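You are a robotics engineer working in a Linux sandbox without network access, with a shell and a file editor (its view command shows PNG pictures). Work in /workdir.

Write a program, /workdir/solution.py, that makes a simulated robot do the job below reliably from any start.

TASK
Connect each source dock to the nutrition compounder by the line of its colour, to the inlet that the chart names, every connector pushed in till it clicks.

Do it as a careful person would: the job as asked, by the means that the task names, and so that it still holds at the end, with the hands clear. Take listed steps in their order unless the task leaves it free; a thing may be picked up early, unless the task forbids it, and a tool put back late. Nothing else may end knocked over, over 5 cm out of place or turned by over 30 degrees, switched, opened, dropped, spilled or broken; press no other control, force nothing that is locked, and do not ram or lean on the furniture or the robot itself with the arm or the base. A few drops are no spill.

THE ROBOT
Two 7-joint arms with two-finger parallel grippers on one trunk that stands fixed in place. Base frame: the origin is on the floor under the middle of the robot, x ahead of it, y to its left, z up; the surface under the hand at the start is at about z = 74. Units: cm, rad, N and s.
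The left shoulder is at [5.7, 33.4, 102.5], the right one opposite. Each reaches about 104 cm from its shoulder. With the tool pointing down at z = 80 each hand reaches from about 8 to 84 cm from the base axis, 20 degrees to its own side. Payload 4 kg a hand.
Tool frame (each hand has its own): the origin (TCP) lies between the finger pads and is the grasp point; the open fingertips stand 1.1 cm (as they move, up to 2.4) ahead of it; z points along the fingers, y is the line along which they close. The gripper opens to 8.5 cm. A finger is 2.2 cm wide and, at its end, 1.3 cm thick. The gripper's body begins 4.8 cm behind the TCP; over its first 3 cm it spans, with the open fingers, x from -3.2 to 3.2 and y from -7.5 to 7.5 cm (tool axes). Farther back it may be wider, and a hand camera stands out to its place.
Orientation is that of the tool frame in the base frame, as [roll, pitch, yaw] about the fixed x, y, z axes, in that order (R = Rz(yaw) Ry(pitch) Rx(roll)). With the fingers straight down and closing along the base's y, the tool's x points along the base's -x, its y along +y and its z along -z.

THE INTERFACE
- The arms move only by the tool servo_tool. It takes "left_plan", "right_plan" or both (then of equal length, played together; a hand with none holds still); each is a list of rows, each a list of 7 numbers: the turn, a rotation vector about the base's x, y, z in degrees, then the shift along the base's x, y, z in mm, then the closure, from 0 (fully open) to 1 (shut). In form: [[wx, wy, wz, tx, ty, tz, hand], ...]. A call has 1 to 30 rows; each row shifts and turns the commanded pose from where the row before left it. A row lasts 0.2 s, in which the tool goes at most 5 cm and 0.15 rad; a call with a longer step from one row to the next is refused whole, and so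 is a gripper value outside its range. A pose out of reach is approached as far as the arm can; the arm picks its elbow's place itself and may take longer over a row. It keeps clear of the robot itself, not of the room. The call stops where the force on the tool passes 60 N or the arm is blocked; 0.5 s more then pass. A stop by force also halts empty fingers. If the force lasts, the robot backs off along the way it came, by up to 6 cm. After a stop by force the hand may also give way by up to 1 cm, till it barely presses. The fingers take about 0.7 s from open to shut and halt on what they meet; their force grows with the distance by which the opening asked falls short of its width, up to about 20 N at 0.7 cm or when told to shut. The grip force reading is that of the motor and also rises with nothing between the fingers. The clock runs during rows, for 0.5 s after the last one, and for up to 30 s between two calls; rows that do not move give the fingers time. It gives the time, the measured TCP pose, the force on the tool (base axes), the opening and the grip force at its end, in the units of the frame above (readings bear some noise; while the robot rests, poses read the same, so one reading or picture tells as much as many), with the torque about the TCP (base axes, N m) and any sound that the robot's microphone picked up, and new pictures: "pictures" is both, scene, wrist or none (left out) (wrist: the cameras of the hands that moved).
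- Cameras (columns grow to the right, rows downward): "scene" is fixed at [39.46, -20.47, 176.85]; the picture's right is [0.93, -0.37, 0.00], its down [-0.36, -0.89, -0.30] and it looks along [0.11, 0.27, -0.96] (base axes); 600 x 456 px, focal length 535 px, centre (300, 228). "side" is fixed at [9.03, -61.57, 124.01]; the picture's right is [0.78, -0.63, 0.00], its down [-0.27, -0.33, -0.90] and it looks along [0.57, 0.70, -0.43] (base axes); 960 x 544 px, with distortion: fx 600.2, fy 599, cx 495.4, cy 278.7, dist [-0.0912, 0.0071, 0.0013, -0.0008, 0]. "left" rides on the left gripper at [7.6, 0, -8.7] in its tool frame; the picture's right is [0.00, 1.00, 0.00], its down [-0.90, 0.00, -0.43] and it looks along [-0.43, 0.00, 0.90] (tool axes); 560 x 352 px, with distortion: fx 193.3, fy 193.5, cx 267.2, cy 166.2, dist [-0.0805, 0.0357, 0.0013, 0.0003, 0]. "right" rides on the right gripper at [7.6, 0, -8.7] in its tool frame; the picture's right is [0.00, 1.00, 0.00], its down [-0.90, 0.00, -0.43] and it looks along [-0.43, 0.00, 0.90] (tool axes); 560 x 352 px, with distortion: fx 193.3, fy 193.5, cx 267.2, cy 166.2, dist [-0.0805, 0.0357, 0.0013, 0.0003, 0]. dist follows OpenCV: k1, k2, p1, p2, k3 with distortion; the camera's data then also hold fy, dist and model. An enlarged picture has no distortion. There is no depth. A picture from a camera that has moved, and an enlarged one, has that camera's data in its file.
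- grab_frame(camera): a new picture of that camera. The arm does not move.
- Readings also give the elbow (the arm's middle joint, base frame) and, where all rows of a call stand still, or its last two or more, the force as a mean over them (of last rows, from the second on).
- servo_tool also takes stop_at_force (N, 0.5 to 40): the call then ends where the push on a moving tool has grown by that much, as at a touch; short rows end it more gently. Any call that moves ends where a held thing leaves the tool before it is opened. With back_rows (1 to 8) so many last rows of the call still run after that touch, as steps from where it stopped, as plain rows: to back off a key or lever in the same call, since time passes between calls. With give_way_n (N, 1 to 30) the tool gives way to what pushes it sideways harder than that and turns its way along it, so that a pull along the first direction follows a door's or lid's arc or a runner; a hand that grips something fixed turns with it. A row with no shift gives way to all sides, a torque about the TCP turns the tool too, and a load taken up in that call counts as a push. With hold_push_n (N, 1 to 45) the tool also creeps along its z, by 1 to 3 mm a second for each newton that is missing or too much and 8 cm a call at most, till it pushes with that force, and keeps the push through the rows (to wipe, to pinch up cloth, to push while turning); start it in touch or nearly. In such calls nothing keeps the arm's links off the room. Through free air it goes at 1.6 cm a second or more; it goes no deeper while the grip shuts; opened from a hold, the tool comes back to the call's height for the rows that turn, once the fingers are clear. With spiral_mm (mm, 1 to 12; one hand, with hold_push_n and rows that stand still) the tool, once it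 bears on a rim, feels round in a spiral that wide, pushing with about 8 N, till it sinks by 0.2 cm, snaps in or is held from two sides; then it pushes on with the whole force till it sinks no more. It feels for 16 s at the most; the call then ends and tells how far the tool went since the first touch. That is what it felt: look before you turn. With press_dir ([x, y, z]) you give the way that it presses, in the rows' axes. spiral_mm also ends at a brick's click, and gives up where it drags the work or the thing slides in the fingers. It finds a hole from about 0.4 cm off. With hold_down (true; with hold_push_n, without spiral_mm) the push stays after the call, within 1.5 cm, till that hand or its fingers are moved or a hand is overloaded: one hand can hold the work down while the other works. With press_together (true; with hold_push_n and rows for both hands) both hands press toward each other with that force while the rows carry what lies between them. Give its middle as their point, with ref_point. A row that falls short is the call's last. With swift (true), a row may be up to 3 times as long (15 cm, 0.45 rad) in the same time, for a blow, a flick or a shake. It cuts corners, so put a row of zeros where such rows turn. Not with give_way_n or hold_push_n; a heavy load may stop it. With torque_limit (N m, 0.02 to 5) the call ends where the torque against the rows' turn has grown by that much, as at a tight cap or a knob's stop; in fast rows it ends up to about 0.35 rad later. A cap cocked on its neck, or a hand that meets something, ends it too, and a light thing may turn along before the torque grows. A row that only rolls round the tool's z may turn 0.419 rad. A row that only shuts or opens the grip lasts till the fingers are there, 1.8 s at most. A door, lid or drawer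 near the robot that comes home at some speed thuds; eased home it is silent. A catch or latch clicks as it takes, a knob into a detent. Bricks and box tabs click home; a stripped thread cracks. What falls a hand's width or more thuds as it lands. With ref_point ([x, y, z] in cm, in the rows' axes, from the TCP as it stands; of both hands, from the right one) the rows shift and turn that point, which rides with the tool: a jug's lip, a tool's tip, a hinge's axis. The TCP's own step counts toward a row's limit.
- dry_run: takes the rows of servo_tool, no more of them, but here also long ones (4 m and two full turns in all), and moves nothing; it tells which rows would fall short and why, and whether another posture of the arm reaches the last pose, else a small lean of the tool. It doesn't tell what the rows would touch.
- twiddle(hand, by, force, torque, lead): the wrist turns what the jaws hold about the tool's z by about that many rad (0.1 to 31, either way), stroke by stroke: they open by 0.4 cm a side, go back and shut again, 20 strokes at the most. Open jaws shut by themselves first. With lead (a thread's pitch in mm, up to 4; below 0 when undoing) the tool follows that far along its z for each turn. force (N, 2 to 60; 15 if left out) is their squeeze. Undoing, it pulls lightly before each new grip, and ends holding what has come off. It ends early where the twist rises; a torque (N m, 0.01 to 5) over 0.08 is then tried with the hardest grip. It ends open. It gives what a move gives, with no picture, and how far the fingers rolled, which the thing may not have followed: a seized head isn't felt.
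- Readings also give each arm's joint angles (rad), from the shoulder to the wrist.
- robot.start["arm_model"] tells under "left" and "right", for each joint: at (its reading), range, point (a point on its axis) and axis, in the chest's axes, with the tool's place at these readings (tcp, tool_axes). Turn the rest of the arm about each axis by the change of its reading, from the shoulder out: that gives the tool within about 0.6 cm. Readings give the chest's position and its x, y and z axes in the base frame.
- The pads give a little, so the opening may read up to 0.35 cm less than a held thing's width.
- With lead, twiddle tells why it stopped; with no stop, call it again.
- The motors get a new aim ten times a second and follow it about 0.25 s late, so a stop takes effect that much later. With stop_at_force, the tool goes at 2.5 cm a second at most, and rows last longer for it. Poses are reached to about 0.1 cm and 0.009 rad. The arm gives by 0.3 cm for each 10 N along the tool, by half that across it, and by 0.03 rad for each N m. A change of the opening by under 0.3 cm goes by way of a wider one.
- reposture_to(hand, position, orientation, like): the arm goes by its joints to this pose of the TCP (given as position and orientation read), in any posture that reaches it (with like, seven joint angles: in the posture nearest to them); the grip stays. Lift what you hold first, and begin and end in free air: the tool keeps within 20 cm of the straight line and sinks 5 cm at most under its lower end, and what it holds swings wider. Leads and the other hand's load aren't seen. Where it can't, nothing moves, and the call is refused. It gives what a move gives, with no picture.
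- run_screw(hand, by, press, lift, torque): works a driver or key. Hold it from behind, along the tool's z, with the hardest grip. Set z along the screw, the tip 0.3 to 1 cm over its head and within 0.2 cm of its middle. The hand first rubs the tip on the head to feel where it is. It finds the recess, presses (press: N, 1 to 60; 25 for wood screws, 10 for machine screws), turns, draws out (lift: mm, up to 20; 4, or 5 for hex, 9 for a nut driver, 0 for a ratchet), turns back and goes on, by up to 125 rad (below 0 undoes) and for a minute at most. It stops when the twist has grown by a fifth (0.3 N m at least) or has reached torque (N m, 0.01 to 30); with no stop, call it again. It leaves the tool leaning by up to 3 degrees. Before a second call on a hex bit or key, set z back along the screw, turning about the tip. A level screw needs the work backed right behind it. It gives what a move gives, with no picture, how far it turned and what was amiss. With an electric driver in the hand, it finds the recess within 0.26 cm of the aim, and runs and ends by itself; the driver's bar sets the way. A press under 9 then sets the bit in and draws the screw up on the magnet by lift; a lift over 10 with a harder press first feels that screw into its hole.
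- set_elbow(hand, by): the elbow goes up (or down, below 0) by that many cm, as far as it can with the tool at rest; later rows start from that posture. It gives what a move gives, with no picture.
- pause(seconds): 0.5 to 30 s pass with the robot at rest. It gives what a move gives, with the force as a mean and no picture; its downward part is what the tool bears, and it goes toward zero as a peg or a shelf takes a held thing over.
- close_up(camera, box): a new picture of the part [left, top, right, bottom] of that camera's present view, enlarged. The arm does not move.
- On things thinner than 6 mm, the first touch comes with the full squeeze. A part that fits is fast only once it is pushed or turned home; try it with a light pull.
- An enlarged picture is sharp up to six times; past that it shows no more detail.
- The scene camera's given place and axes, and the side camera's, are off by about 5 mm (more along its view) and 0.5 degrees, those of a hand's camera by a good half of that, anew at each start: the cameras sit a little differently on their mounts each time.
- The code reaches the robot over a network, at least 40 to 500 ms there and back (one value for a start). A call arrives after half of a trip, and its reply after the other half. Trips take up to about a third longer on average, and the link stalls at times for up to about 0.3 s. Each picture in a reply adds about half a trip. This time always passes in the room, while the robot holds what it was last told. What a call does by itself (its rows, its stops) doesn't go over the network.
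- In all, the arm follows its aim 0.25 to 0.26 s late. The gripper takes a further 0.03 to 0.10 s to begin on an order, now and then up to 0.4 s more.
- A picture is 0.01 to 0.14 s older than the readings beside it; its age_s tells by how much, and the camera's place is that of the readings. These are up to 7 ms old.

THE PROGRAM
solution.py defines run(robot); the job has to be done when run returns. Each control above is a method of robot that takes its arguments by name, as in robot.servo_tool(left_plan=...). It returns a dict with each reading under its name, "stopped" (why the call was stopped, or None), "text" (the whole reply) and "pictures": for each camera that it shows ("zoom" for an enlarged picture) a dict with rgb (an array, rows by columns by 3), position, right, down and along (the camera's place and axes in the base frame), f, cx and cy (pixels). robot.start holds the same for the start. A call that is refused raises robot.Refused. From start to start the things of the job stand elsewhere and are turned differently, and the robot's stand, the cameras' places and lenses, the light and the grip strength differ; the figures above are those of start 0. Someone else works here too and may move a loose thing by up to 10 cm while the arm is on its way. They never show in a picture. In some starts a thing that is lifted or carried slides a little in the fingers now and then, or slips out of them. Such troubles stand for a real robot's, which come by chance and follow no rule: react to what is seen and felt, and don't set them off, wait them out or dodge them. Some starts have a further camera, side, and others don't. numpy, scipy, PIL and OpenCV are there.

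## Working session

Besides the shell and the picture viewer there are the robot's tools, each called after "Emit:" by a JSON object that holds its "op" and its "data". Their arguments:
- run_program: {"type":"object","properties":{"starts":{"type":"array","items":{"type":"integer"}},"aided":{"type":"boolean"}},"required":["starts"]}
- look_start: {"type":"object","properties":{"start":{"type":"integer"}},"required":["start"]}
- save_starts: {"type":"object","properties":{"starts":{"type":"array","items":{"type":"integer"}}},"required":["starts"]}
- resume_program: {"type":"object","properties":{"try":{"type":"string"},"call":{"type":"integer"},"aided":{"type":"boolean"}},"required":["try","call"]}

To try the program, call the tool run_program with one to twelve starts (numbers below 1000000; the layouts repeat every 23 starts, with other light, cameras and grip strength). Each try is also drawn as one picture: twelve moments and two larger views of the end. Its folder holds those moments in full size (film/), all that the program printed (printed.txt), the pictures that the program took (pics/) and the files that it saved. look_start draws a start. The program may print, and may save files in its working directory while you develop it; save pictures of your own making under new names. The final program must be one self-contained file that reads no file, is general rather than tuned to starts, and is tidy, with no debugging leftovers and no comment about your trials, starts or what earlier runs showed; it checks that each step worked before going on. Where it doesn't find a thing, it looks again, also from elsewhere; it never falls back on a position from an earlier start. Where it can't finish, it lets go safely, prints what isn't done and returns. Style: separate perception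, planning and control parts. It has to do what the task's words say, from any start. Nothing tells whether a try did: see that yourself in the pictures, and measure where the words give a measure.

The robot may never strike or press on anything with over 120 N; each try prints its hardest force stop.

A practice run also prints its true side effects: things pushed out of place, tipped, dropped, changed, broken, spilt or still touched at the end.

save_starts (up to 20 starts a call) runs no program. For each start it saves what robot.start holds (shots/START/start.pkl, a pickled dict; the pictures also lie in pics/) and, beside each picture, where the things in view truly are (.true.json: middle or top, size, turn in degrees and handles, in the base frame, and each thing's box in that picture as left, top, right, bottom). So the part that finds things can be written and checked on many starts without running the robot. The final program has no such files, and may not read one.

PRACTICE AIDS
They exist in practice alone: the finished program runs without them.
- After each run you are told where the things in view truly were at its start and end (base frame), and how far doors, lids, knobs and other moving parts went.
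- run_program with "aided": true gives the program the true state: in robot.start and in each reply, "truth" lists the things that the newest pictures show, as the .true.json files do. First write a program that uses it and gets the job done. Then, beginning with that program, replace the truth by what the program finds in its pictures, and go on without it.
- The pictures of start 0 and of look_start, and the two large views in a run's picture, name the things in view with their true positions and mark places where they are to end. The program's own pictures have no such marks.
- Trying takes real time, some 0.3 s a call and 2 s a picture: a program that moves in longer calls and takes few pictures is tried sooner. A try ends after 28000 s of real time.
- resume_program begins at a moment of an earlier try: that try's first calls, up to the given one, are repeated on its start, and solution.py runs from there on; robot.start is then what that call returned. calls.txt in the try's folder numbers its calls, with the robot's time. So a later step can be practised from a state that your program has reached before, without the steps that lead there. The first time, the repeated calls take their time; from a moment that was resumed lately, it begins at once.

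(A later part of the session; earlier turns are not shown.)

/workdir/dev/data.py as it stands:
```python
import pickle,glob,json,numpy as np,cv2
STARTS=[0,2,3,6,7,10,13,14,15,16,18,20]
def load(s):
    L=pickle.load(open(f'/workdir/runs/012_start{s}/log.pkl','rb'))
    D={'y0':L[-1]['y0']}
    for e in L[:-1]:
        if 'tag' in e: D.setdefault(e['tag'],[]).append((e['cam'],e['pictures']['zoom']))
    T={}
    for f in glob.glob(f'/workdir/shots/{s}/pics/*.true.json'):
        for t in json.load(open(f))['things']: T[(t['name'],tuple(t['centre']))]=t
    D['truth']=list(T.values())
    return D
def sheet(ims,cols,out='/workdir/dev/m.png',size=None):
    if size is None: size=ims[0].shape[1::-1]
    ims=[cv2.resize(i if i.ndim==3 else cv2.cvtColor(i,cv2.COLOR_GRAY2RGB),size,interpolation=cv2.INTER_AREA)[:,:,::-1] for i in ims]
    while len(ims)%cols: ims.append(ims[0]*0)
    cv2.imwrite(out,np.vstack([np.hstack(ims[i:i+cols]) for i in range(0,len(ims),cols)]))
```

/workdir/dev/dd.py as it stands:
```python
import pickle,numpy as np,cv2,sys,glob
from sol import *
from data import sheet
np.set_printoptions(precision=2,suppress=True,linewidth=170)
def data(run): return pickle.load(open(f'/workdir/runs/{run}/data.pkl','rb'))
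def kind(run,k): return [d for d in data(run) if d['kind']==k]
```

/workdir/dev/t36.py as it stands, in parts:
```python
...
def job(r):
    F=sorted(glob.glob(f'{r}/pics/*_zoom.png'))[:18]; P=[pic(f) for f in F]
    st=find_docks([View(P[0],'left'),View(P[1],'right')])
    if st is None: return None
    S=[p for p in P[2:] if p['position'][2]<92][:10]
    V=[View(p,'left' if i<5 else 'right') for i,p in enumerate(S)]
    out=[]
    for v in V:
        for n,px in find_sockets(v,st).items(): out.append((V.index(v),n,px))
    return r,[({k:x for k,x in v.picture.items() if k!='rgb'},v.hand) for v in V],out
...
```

Emit:
{"op": "run_program", "data": {"starts": [277932,501953,486866,179104,133703,832812,394732,807169,710225,311268,342342,291237]}}

```text
start 277932: the program ran to its end; ended at 690 s after 362 calls; force stops 0; side effects: none; picture: runs/034_start277932/film.png
truly, at the start (base frame, cm): yellow line middle [55.5, 9.2, 74.3]; yellow connector middle [68.0, 13.8, 74.7], turned -102.0 degrees; yellow connector middle [65.1, 0.1, 74.7], turned -102.0 degrees; red line middle [48.9, 31.3, 74.3]; red connector middle [56.6, 42.2, 74.7], turned -67.0 degrees; red connector middle [62.1, 29.3, 74.7], turned -67.0 degrees; green line middle [45.0, -25.0, 74.3]; green connector middle [55.0, -16.3, 74.7], turned -81.0 degrees; green connector middle [57.3, -30.1, 74.7], turned -80.0 degrees; blue line middle [46.7, 15.6, 74.4]; blue connector middle [59.7, 18.3, 74.7], turned -110.0 degrees; blue connector middle [54.9, 5.1, 74.8], turned -110.0 degrees; saline bottle middle [76.2, -12.0, 87.9], turned -90.0 degrees; sterile water bottle middle [76.2, -20.5, 87.9], turned -90.0 degrees; glucose bottle middle [76.3, 22.0, 87.9], turned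 -90.0 degrees; amino acid bottle middle [76.3, 30.5, 87.9], turned -90.0 degrees
truly, at the end (base frame, cm): yellow line middle [60.1, 18.7, 77.3]; yellow connector middle [70.1, 30.5, 79.0], turned -90.0 degrees; yellow connector middle [70.2, 7.2, 79.0], turned -90.0 degrees; red line middle [59.7, 12.2, 76.5]; red connector middle [70.1, 22.0, 79.0], turned -90.0 degrees; red connector middle [70.2, 2.8, 79.0], turned -90.0 degrees; green line middle [60.2, -0.1, 77.0]; green connector middle [70.1, 11.6, 79.0], turned -90.0 degrees; green connector middle [70.1, -12.0, 79.0], turned -90.0 degrees; blue line middle [59.5, -11.0, 76.9]; blue connector middle [70.1, -1.6, 79.0], turned -90.0 degrees; blue connector middle [70.1, -20.5, 79.0], turned -90.0 degrees
All eight connectors have clicked in.

start 501953: the program ran to its end; ended at 659 s after 387 calls; force stops 0; side effects: none; picture: runs/034_start501953/film.png
truly, at the start (base frame, cm): yellow line middle [50.8, -12.3, 74.3]; yellow connector middle [61.8, -4.6, 74.7], turned -85.0 degrees; yellow connector middle [62.5, -18.6, 74.7], turned -88.0 degrees; red line middle [50.5, 37.4, 74.3]; red connector middle [63.7, 38.5, 74.7], turned -117.0 degrees; red connector middle [57.4, 26.0, 74.7], turned -117.0 degrees; green line middle [50.6, -13.8, 74.5]; green connector middle [63.8, -13.5, 74.7], turned -121.0 degrees; green connector middle [56.7, -25.6, 74.7], turned -121.0 degrees; blue line middle [53.3, 18.9, 74.3]; blue connector middle [66.6, 18.1, 74.7], turned -125.0 degrees; blue connector middle [58.5, 6.7, 74.7], turned -125.0 degrees; saline bottle middle [76.2, -17.0, 87.9], turned -90.0 degrees; sterile water bottle middle [76.2, -25.5, 87.9], turned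 -90.0 degrees; glucose bottle middle [76.3, 17.0, 87.9], turned -90.0 degrees; amino acid bottle middle [76.3, 25.5, 87.9], turned -90.0 degrees
truly, at the end (base frame, cm): yellow line middle [60.1, 13.8, 77.1]; yellow connector middle [70.1, 25.5, 79.0], turned -91.0 degrees; yellow connector middle [70.1, 2.2, 79.0], turned -90.0 degrees; red line middle [59.6, 7.4, 76.7]; red connector middle [70.2, 17.0, 79.0], turned -90.0 degrees; red connector middle [70.1, -2.2, 79.0], turned -90.0 degrees; green line middle [60.3, -5.1, 76.7]; green connector middle [70.1, 6.6, 79.0], turned -90.0 degrees; green connector middle [70.1, -17.0, 79.0], turned -90.0 degrees; blue line middle [59.6, -16.0, 76.8]; blue connector middle [70.1, -6.6, 79.0], turned -90.0 degrees; blue connector middle [70.1, -25.5, 79.0], turned -90.0 degrees
All eight connectors have clicked in.

start 486866: the program ran to its end; ended at 712 s after 371 calls; force stops 0; side effects: none; picture: runs/034_start486866/film.png
truly, at the start (base frame, cm): yellow line middle [57.4, -16.8, 74.3]; yellow connector middle [67.8, -8.5, 74.7], turned -83.0 degrees; yellow connector middle [69.5, -22.4, 74.7], turned -83.0 degrees; red line middle [47.3, 8.5, 74.5]; red connector middle [53.1, 19.8, 74.7], turned -62.0 degrees; red connector middle [61.0, 8.6, 74.8], turned -60.0 degrees; green line middle [50.0, -39.4, 74.3]; green connector middle [59.9, -30.5, 74.7], turned -80.0 degrees; green connector middle [62.4, -44.3, 74.7], turned -80.0 degrees; blue line middle [56.3, 5.4, 74.3]; blue connector middle [68.3, 11.2, 74.7], turned -96.0 degrees; blue connector middle [66.8, -2.7, 74.7], turned -95.0 degrees; glucose bottle middle [76.3, 12.0, 87.9], turned -90.0 degrees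; amino acid bottle middle [76.3, 20.5, 87.9], turned -90.0 degrees; sterile water bottle middle [76.2, -30.5, 87.9], turned -90.0 degrees; saline bottle middle [76.2, -22.0, 87.9], turned -90.0 degrees
truly, at the end (base frame, cm): yellow line middle [60.1, 8.8, 77.0]; yellow connector middle [70.1, 20.5, 79.0], turned -90.0 degrees; yellow connector middle [70.1, -2.8, 79.0], turned -90.0 degrees; red line middle [59.7, 2.5, 76.6]; red connector middle [70.2, 12.0, 79.0], turned -90.0 degrees; red connector middle [70.1, -7.2, 79.0], turned -90.0 degrees; green line middle [60.3, -10.1, 76.6]; green connector middle [70.1, 1.6, 79.0], turned -90.0 degrees; green connector middle [70.1, -22.0, 79.0], turned -90.0 degrees; blue line middle [59.6, -21.0, 76.7]; blue connector middle [70.1, -11.6, 79.0], turned -90.0 degrees; blue connector middle [70.1, -30.5, 79.0], turned -90.0 degrees
All eight connectors have clicked in.

start 179104: the program ran to its end; ended at 714 s after 391 calls; force stops 0; side effects: none; picture: runs/034_start179104/film.png
truly, at the start (base frame, cm): yellow line middle [56.3, -20.5, 74.3]; yellow connector middle [67.3, -14.5, 74.7], turned -97.0 degrees; yellow connector middle [67.9, -26.9, 74.7], turned -89.0 degrees; red line middle [53.3, 19.1, 74.3]; red connector middle [60.7, 30.1, 74.7], turned -65.0 degrees; red connector middle [66.5, 17.4, 74.7], turned -65.0 degrees; green line middle [55.1, -19.1, 74.5]; green connector middle [70.8, -22.2, 74.7], turned -122.0 degrees; green connector middle [50.6, -33.7, 74.7], turned -168.0 degrees; blue line middle [54.6, -1.6, 74.3]; blue connector middle [65.4, 6.1, 74.7], turned -87.0 degrees; blue connector middle [66.3, -7.9, 74.7], turned -87.0 degrees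; saline bottle middle [76.2, -27.0, 87.9], turned -90.0 degrees; sterile water bottle middle [76.2, -35.5, 87.9], turned -90.0 degrees; glucose bottle middle [76.3, 7.0, 87.9], turned -90.0 degrees; amino acid bottle middle [76.3, 15.5, 87.9], turned -90.0 degrees
truly, at the end (base frame, cm): yellow line middle [60.1, 3.8, 77.2]; yellow connector middle [70.2, 15.5, 79.0], turned -90.0 degrees; yellow connector middle [70.1, -7.8, 79.0], turned -90.0 degrees; red line middle [59.6, -2.7, 76.8]; red connector middle [70.2, 7.0, 79.0], turned -90.0 degrees; red connector middle [70.1, -12.2, 79.0], turned -90.0 degrees; green line middle [60.3, -15.1, 76.8]; green connector middle [70.1, -3.4, 79.0], turned -90.0 degrees; green connector middle [70.1, -27.0, 79.0], turned -90.0 degrees; blue line middle [59.6, -25.9, 76.7]; blue connector middle [70.1, -16.6, 79.0], turned -90.0 degrees; blue connector middle [70.1, -35.5, 78.9], turned -90.0 degrees
All eight connectors have clicked in.

start 133703: the program ran to its end; ended at 717 s after 396 calls; force stops 0; side effects: none; picture: runs/034_start133703/film.png
truly, at the start (base frame, cm): yellow line middle [47.2, 2.5, 74.3]; yellow connector middle [59.6, 7.3, 74.7], turned -100.0 degrees; yellow connector middle [57.0, -6.4, 74.7], turned -100.0 degrees; red line middle [45.0, 27.9, 74.3]; red connector middle [56.8, 34.1, 74.7], turned -94.0 degrees; red connector middle [55.8, 20.2, 74.7], turned -94.0 degrees; green line middle [51.3, -26.1, 74.3]; green connector middle [64.6, -24.9, 74.7], turned -117.0 degrees; green connector middle [58.2, -37.4, 74.7], turned -117.0 degrees; blue line middle [56.8, 15.0, 74.3]; blue connector middle [64.8, 25.7, 74.7], turned -68.0 degrees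; blue connector middle [69.9, 12.7, 74.7], turned -68.0 degrees; sterile water bottle middle [76.2, -25.5, 87.9], turned -90.0 degrees; saline bottle middle [76.2, -17.0, 87.9], turned -90.0 degrees; glucose bottle middle [76.3, 17.0, 87.9], turned -90.0 degrees; amino acid bottle middle [76.3, 25.5, 87.9], turned -90.0 degrees
truly, at the end (base frame, cm): yellow line middle [60.1, 13.8, 77.0]; yellow connector middle [70.1, 25.5, 79.0], turned -90.0 degrees; yellow connector middle [70.1, 2.2, 79.0], turned -90.0 degrees; red line middle [59.7, 7.2, 76.6]; red connector middle [70.1, 17.0, 79.0], turned -90.0 degrees; red connector middle [70.1, -2.2, 79.0], turned -90.0 degrees; green line middle [60.3, -5.1, 76.7]; green connector middle [70.1, 6.6, 79.0], turned -90.0 degrees; green connector middle [70.1, -17.0, 79.0], turned -90.0 degrees; blue line middle [59.6, -16.0, 76.7]; blue connector middle [70.1, -6.6, 79.0], turned -90.0 degrees; blue connector middle [70.1, -25.5, 79.0], turned -90.0 degrees
All eight connectors have clicked in.

start 832812: the program ran to its end; ended at 624 s after 373 calls; force stops 0; side effects: none; picture: runs/034_start832812/film.png
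truly, at the start (base frame, cm): yellow line middle [53.9, -14.0, 74.3]; yellow connector middle [64.1, -5.6, 74.7], turned -82.0 degrees; yellow connector middle [66.1, -19.4, 74.7], turned -82.0 degrees; red line middle [58.1, 41.5, 74.3]; red connector middle [71.3, 43.0, 74.7], turned -115.0 degrees; red connector middle [65.4, 30.4, 74.7], turned -115.0 degrees; green line middle [44.7, -33.0, 74.3]; green connector middle [51.7, -22.2, 74.7], turned -67.0 degrees; green connector middle [58.1, -34.0, 74.7], turned -63.0 degrees; blue line middle [54.1, 15.1, 74.3]; blue connector middle [64.4, 23.4, 74.7], turned -83.0 degrees; blue connector middle [66.1, 9.5, 74.7], turned -83.0 degrees; sterile water bottle middle [76.2, -25.5, 87.9], turned -90.0 degrees; saline bottle middle [76.2, -17.0, 87.9], turned -90.0 degrees; amino acid bottle middle [76.3, 25.5, 87.9], turned -90.0 degrees; glucose bottle middle [76.3, 17.0, 87.9], turned -90.0 degrees
truly, at the end (base frame, cm): yellow line middle [60.0, 13.7, 77.3]; yellow connector middle [70.1, 25.5, 79.0], turned -90.0 degrees; yellow connector middle [70.1, 2.2, 79.0], turned -90.0 degrees; red line middle [59.7, 7.3, 76.6]; red connector middle [70.1, 17.0, 79.0], turned -90.0 degrees; red connector middle [70.1, -2.2, 79.0], turned -90.0 degrees; green line middle [60.2, -5.1, 77.1]; green connector middle [70.1, 6.6, 79.0], turned -90.0 degrees; green connector middle [70.1, -17.0, 79.0], turned -90.0 degrees; blue line middle [59.5, -16.0, 76.9]; blue connector middle [70.1, -6.6, 79.0], turned -90.0 degrees; blue connector middle [70.1, -25.5, 79.0], turned -90.0 degrees
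All eight connectors have clicked in.

start 394732: the program ran to its end; ended at 816 s after 389 calls; force stops 0; side effects: none; picture: runs/034_start394732/film.png
truly, at the start (base frame, cm): yellow line middle [57.5, -11.8, 74.3]; yellow connector middle [68.5, -4.1, 74.7], turned -89.0 degrees; yellow connector middle [69.1, -19.2, 74.7], turned -90.0 degrees; red line middle [50.4, 36.0, 74.3]; red connector middle [63.7, 37.3, 74.7], turned -117.0 degrees; red connector middle [56.8, 23.7, 74.7], turned -123.0 degrees; green line middle [53.2, -12.1, 74.5]; green connector middle [64.8, -16.1, 74.7], turned -140.0 degrees; green connector middle [58.0, -23.7, 74.7], turned -127.0 degrees; blue line middle [57.9, 20.2, 74.3]; blue connector middle [71.0, 22.2, 74.7], turned -113.0 degrees; blue connector middle [65.6, 9.3, 74.7], turned -113.0 degrees; amino acid bottle middle [76.3, 25.5, 87.9], turned -90.0 degrees; glucose bottle middle [76.3, 17.0, 87.9], turned -90.0 degrees; saline bottle middle [76.3, -17.0, 87.9], turned -90.0 degrees; sterile water bottle middle [76.3, -25.5, 87.9], turned -90.0 degrees
truly, at the end (base frame, cm): yellow line middle [60.1, 13.8, 77.0]; yellow connector middle [70.1, 25.5, 78.9], turned -90.0 degrees; yellow connector middle [70.1, 2.2, 79.0], turned -90.0 degrees; red line middle [59.6, 7.3, 76.7]; red connector middle [70.1, 17.0, 78.9], turned -90.0 degrees; red connector middle [70.1, -2.2, 79.0], turned -90.0 degrees; green line middle [60.3, -5.1, 76.7]; green connector middle [70.1, 6.6, 79.0], turned -90.0 degrees; green connector middle [70.1, -17.0, 79.0], turned -90.0 degrees; blue line middle [59.6, -16.0, 76.8]; blue connector middle [70.1, -6.6, 79.0], turned -90.0 degrees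; blue connector middle [70.1, -25.5, 79.0], turned -90.0 degrees
All eight connectors have clicked in.

start 807169: the program ran to its end; ended at 632 s after 382 calls; force stops 0; side effects: none; picture: runs/034_start807169/film.png
truly, at the start (base frame, cm): yellow line middle [49.0, -10.8, 74.4]; yellow connector middle [53.1, 2.0, 74.7], turned -51.0 degrees; yellow connector middle [61.9, -9.0, 74.7], turned -51.0 degrees; red line middle [55.6, 32.7, 74.3]; red connector middle [68.8, 32.6, 74.7], turned -122.0 degrees; red connector middle [61.4, 20.7, 74.7], turned -122.0 degrees; green line middle [52.9, -30.1, 74.3]; green connector middle [60.7, -19.4, 74.7], turned -68.0 degrees; green connector middle [66.0, -32.4, 74.7], turned -68.0 degrees; blue line middle [48.7, -0.4, 74.3]; blue connector middle [61.9, 0.4, 74.7], turned -118.0 degrees; blue connector middle [55.4, -11.9, 74.7], turned -118.0 degrees; saline bottle middle [76.2, -22.0, 87.9], turned -90.0 degrees; sterile water bottle middle [76.2, -30.5, 87.9], turned -90.0 degrees; glucose bottle middle [76.3, 12.0, 87.9], turned -90.0 degrees; amino acid bottle middle [76.3, 20.5, 87.9], turned -90.0 degrees
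truly, at the end (base frame, cm): yellow line middle [60.1, 8.4, 77.4]; yellow connector middle [70.1, 20.5, 79.0], turned -90.0 degrees; yellow connector middle [70.1, -2.8, 79.0], turned -90.0 degrees; red line middle [59.7, 2.3, 76.5]; red connector middle [70.1, 12.0, 79.0], turned -90.0 degrees; red connector middle [70.1, -7.2, 79.0], turned -90.0 degrees; green line middle [60.2, -10.1, 77.0]; green connector middle [70.1, 1.6, 79.0], turned -90.0 degrees; green connector middle [70.1, -22.0, 79.0], turned -90.0 degrees; blue line middle [59.5, -21.0, 76.9]; blue connector middle [70.1, -11.6, 79.0], turned -90.0 degrees; blue connector middle [70.1, -30.5, 79.0], turned -91.0 degrees
All eight connectors have clicked in.

start 710225: the program ran to its end; ended at 697 s after 386 calls; force stops 0; side effects: none; picture: runs/034_start710225/film.png
truly, at the start (base frame, cm): yellow line middle [50.1, -14.5, 74.3]; yellow connector middle [58.3, -4.1, 74.7], turned -70.0 degrees; yellow connector middle [63.1, -17.2, 74.7], turned -70.0 degrees; red line middle [57.5, 16.1, 74.3]; red connector middle [66.4, 26.0, 74.7], turned -73.0 degrees; red connector middle [70.3, 12.6, 74.7], turned -74.0 degrees; green line middle [49.8, -28.9, 74.3]; green connector middle [61.5, -22.7, 74.7], turned -94.0 degrees; green connector middle [60.6, -36.7, 74.7], turned -94.0 degrees; blue line middle [52.6, 7.1, 74.5]; blue connector middle [64.4, 13.4, 74.8], turned -90.0 degrees; blue connector middle [63.1, 2.4, 74.7], turned -74.0 degrees; amino acid bottle middle [76.3, 25.5, 87.9], turned -90.0 degrees; glucose bottle middle [76.3, 17.0, 87.9], turned -90.0 degrees; sterile water bottle middle [76.2, -25.5, 87.9], turned -90.0 degrees; saline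 bottle middle [76.2, -17.0, 87.9], turned -90.0 degrees
truly, at the end (base frame, cm): yellow line middle [60.1, 13.7, 77.1]; yellow connector middle [70.1, 25.5, 79.0], turned -90.0 degrees; yellow connector middle [70.1, 2.2, 79.0], turned -90.0 degrees; red line middle [59.6, 7.3, 76.8]; red connector middle [70.1, 17.0, 79.0], turned -90.0 degrees; red connector middle [70.1, -2.2, 79.0], turned -90.0 degrees; green line middle [60.3, -5.1, 76.9]; green connector middle [70.1, 6.6, 79.0], turned -90.0 degrees; green connector middle [70.1, -17.0, 79.0], turned -90.0 degrees; blue line middle [59.6, -16.0, 76.8]; blue connector middle [70.1, -6.6, 79.0], turned -90.0 degrees; blue connector middle [70.1, -25.5, 79.0], turned -90.0 degrees
All eight connectors have clicked in.

start 311268: the program ran to its end; ended at 643 s after 373 calls; force stops 0; side effects: none; picture: runs/034_start311268/film.png
truly, at the start (base frame, cm): yellow line middle [50.9, -9.0, 74.4]; yellow connector middle [63.4, -5.2, 74.8], turned -106.0 degrees; yellow connector middle [60.2, -18.8, 74.7], turned -105.0 degrees; red line middle [61.7, 35.4, 74.3]; red connector middle [74.9, 33.6, 74.7], turned -129.0 degrees; red connector middle [66.1, 22.8, 74.7], turned -129.0 degrees; green line middle [56.1, -28.1, 74.3]; green connector middle [67.4, -21.1, 74.7], turned -90.0 degrees; green connector middle [67.4, -35.1, 74.7], turned -90.0 degrees; blue line middle [50.7, 1.7, 74.5]; blue connector middle [58.6, 12.0, 74.7], turned -70.0 degrees; blue connector middle [64.0, -0.8, 74.8], turned -71.0 degrees; saline bottle middle [76.2, -17.0, 87.9], turned -90.0 degrees; sterile water bottle middle [76.2, -25.5, 87.9], turned -90.0 degrees; amino acid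 bottle middle [76.3, 25.5, 87.9], turned -90.0 degrees; glucose bottle middle [76.3, 17.0, 87.9], turned -90.0 degrees
truly, at the end (base frame, cm): yellow line middle [60.0, 13.7, 77.3]; yellow connector middle [70.1, 25.5, 79.0], turned -90.0 degrees; yellow connector middle [70.1, 2.2, 79.0], turned -90.0 degrees; red line middle [59.7, 7.2, 76.5]; red connector middle [70.1, 17.0, 79.0], turned -90.0 degrees; red connector middle [70.1, -2.2, 78.9], turned -90.0 degrees; green line middle [60.2, -5.1, 77.0]; green connector middle [70.1, 6.6, 79.0], turned -90.0 degrees; green connector middle [70.1, -17.0, 79.0], turned -90.0 degrees; blue line middle [59.5, -15.9, 77.4]; blue connector middle [70.1, -25.5, 78.9], turned 91.0 degrees; blue connector middle [70.1, -6.6, 79.0], turned 90.0 degrees
All eight connectors have clicked in.

start 342342: the program ran to its end; ended at 688 s after 375 calls; force stops 0; side effects: none; picture: runs/034_start342342/film.png
truly, at the start (base frame, cm): yellow line middle [51.9, -17.6, 74.3]; yellow connector middle [65.1, -15.4, 74.7], turned -112.0 degrees; yellow connector middle [59.7, -28.3, 74.7], turned -112.0 degrees; red line middle [54.2, 15.3, 74.3]; red connector middle [60.2, 27.2, 74.7], turned -59.0 degrees; red connector middle [67.5, 15.2, 74.7], turned -59.0 degrees; green line middle [49.3, -33.4, 74.4]; green connector middle [56.0, -22.1, 74.8], turned -63.0 degrees; green connector middle [62.7, -34.4, 74.7], turned -63.0 degrees; blue line middle [48.7, 0.0, 74.3]; blue connector middle [61.5, 3.6, 74.7], turned -106.0 degrees; blue connector middle [57.7, -9.8, 74.7], turned -106.0 degrees; sterile water bottle middle [76.2, -35.5, 87.9], turned -90.0 degrees; saline bottle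 middle [76.2, -27.0, 87.9], turned -90.0 degrees; amino acid bottle middle [76.3, 15.5, 87.9], turned -90.0 degrees; glucose bottle middle [76.3, 7.0, 87.9], turned -90.0 degrees
truly, at the end (base frame, cm): yellow line middle [60.1, 3.8, 77.1]; yellow connector middle [70.1, 15.5, 79.0], turned -90.0 degrees; yellow connector middle [70.1, -7.8, 79.0], turned -90.0 degrees; red line middle [59.6, -2.7, 76.6]; red connector middle [70.2, 7.0, 79.0], turned -90.0 degrees; red connector middle [70.1, -12.2, 79.0], turned -90.0 degrees; green line middle [60.3, -15.1, 76.7]; green connector middle [70.1, -3.4, 79.0], turned -89.0 degrees; green connector middle [70.1, -27.0, 79.0], turned -90.0 degrees; blue line middle [59.6, -26.0, 76.7]; blue connector middle [70.1, -16.6, 79.0], turned -90.0 degrees; blue connector middle [70.1, -35.5, 79.0], turned -90.0 degrees
All eight connectors have clicked in.

start 291237: the program ran to its end; ended at 828 s after 398 calls; force stops 0; side effects: none; picture: runs/034_start291237/film.png
truly, at the start (base frame, cm): yellow line middle [56.3, 2.9, 74.3]; yellow connector middle [68.5, 8.2, 74.7], turned -98.0 degrees; yellow connector middle [66.5, -5.6, 74.7], turned -98.0 degrees; red line middle [43.3, 21.1, 74.5]; red connector middle [49.5, 32.7, 74.7], turned -60.0 degrees; red connector middle [56.8, 20.7, 74.8], turned -62.0 degrees; green line middle [56.3, -36.7, 74.3]; green connector middle [67.4, -29.4, 74.7], turned -89.0 degrees; green connector middle [67.8, -43.4, 74.7], turned -89.0 degrees; blue line middle [51.3, 18.1, 74.4]; blue connector middle [64.7, 18.7, 74.7], turned -119.0 degrees; blue connector middle [57.7, 6.6, 74.8], turned -119.0 degrees; sterile water bottle middle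 [76.2, -25.5, 87.9], turned -90.0 degrees; saline bottle middle [76.2, -17.0, 87.9], turned -90.0 degrees; glucose bottle middle [76.3, 17.0, 87.9], turned -90.0 degrees; amino acid bottle middle [76.3, 25.5, 87.9], turned -90.0 degrees
truly, at the end (base frame, cm): yellow line middle [60.1, 13.7, 77.1]; yellow connector middle [70.1, 25.5, 79.0], turned -90.0 degrees; yellow connector middle [70.1, 2.2, 79.0], turned -90.0 degrees; red line middle [59.6, 7.3, 76.8]; red connector middle [70.2, 17.0, 79.0], turned -90.0 degrees; red connector middle [70.1, -2.2, 79.0], turned -90.0 degrees; green line middle [60.3, -5.1, 76.9]; green connector middle [70.1, 6.6, 79.0], turned -90.0 degrees; green connector middle [70.1, -17.0, 79.0], turned -90.0 degrees; blue line middle [59.6, -16.0, 76.9]; blue connector middle [70.1, -6.6, 79.0], turned -90.0 degrees; blue connector middle [70.1, -25.5, 79.0], turned -90.0 degrees
All eight connectors have clicked in.
```

Emit:
{"op": "run_program", "data": {"starts": [110642,124328,303959,846553,661979,899639,814379,117319,152809,321929,498041]}}

```text
start 110642: the simulator could not run this start; take another

start 124328: the simulator could not run this start; take another

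start 303959: the simulator could not run this start; take another

start 846553: the simulator could not run this start; take another

start 661979: the simulator could not run this start; take another

start 899639: the simulator could not run this start; take another

start 814379: the simulator could not run this start; take another

start 117319: the simulator could not run this start; take another

start 152809: the simulator could not run this start; take another

start 321929: the simulator could not run this start; take another

start 498041: the simulator could not run this start; take another
```

```bash
cd /workdir; df -h . /tmp | cat; du -sh runs; ls runs | tail -4; ls runs/035* 2>/dev/null | head; cmp solution.py runs/034_start291237/solution.py && echo "solution unchanged"; free -g | head -2
```

```text
Filesystem      Size  Used Avail Use% Mounted on
/dev/vda        252G  6.2G   75G   8% /
/dev/vda        252G  6.2G   75G   8% /
4.6G	runs
035_start661979
035_start814379
035_start846553
035_start899639
runs/035_start110642:
pics
printed.txt
solution.py

runs/035_start117319:
pics
printed.txt
solution.py

solution unchanged
               total        used        free      shared  buff/cache   available
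Mem:               3           0           3           0           0           3
```

```bash
cd /workdir && for d in runs/035*; do echo $d pics=$(ls $d/pics | wc -l) printed=$(wc -c < $d/printed.txt) first=$(stat -c %y $d/solution.py | cut -c12-19) last=$(ls -t $d/pics | head -1) $(stat -c %y $d/pics | cut -c12-19); done; cat runs/035*/printed.txt | head -20
```

```text
runs/035_start110642 pics=80 printed=0 first=21:55:33 last=000_left.json 22:01:42
runs/035_start117319 pics=78 printed=0 first=21:56:26 last=000_left.json 22:02:54
runs/035_start124328 pics=80 printed=0 first=21:55:32 last=000_left.json 22:01:18
runs/035_start152809 pics=70 printed=0 first=21:57:11 last=000_left.json 22:01:42
runs/035_start303959 pics=70 printed=0 first=21:57:04 last=000_left.json 22:01:56
runs/035_start321929 pics=80 printed=0 first=21:56:17 last=000_left.json 22:01:43
runs/035_start498041 pics=70 printed=0 first=21:57:09 last=000_left.json 22:01:44
runs/035_start661979 pics=80 printed=0 first=21:55:31 last=000_left.json 22:01:56
runs/035_start814379 pics=78 printed=0 first=21:56:26 last=000_left.json 22:04:45
runs/035_start846553 pics=80 printed=0 first=21:55:26 last=000_left.json 22:01:18
runs/035_start899639 pics=76 printed=0 first=21:56:29 last=000_left.json 22:01:59
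```

```bash
cd /workdir/dev && python3 - <<'E'
from dd import *
ims=[]
for d in sorted(glob.glob('/workdir/runs/035*')):
    f=sorted(glob.glob(d+'/pics/*_zoom.png'))[-1]
    im=cv2.imread(f)
    if im is None: print('unreadable',f); continue
    im=im[:,:,::-1].copy(); cv2.putText(im,d.split('start')[1]+' #'+f.split('/')[-1][:3],(5,35),0,1.1,(255,255,255),2); ims.append(im)
sheet(ims,4,size=(300,190))
E
```

```text
(no output)
```

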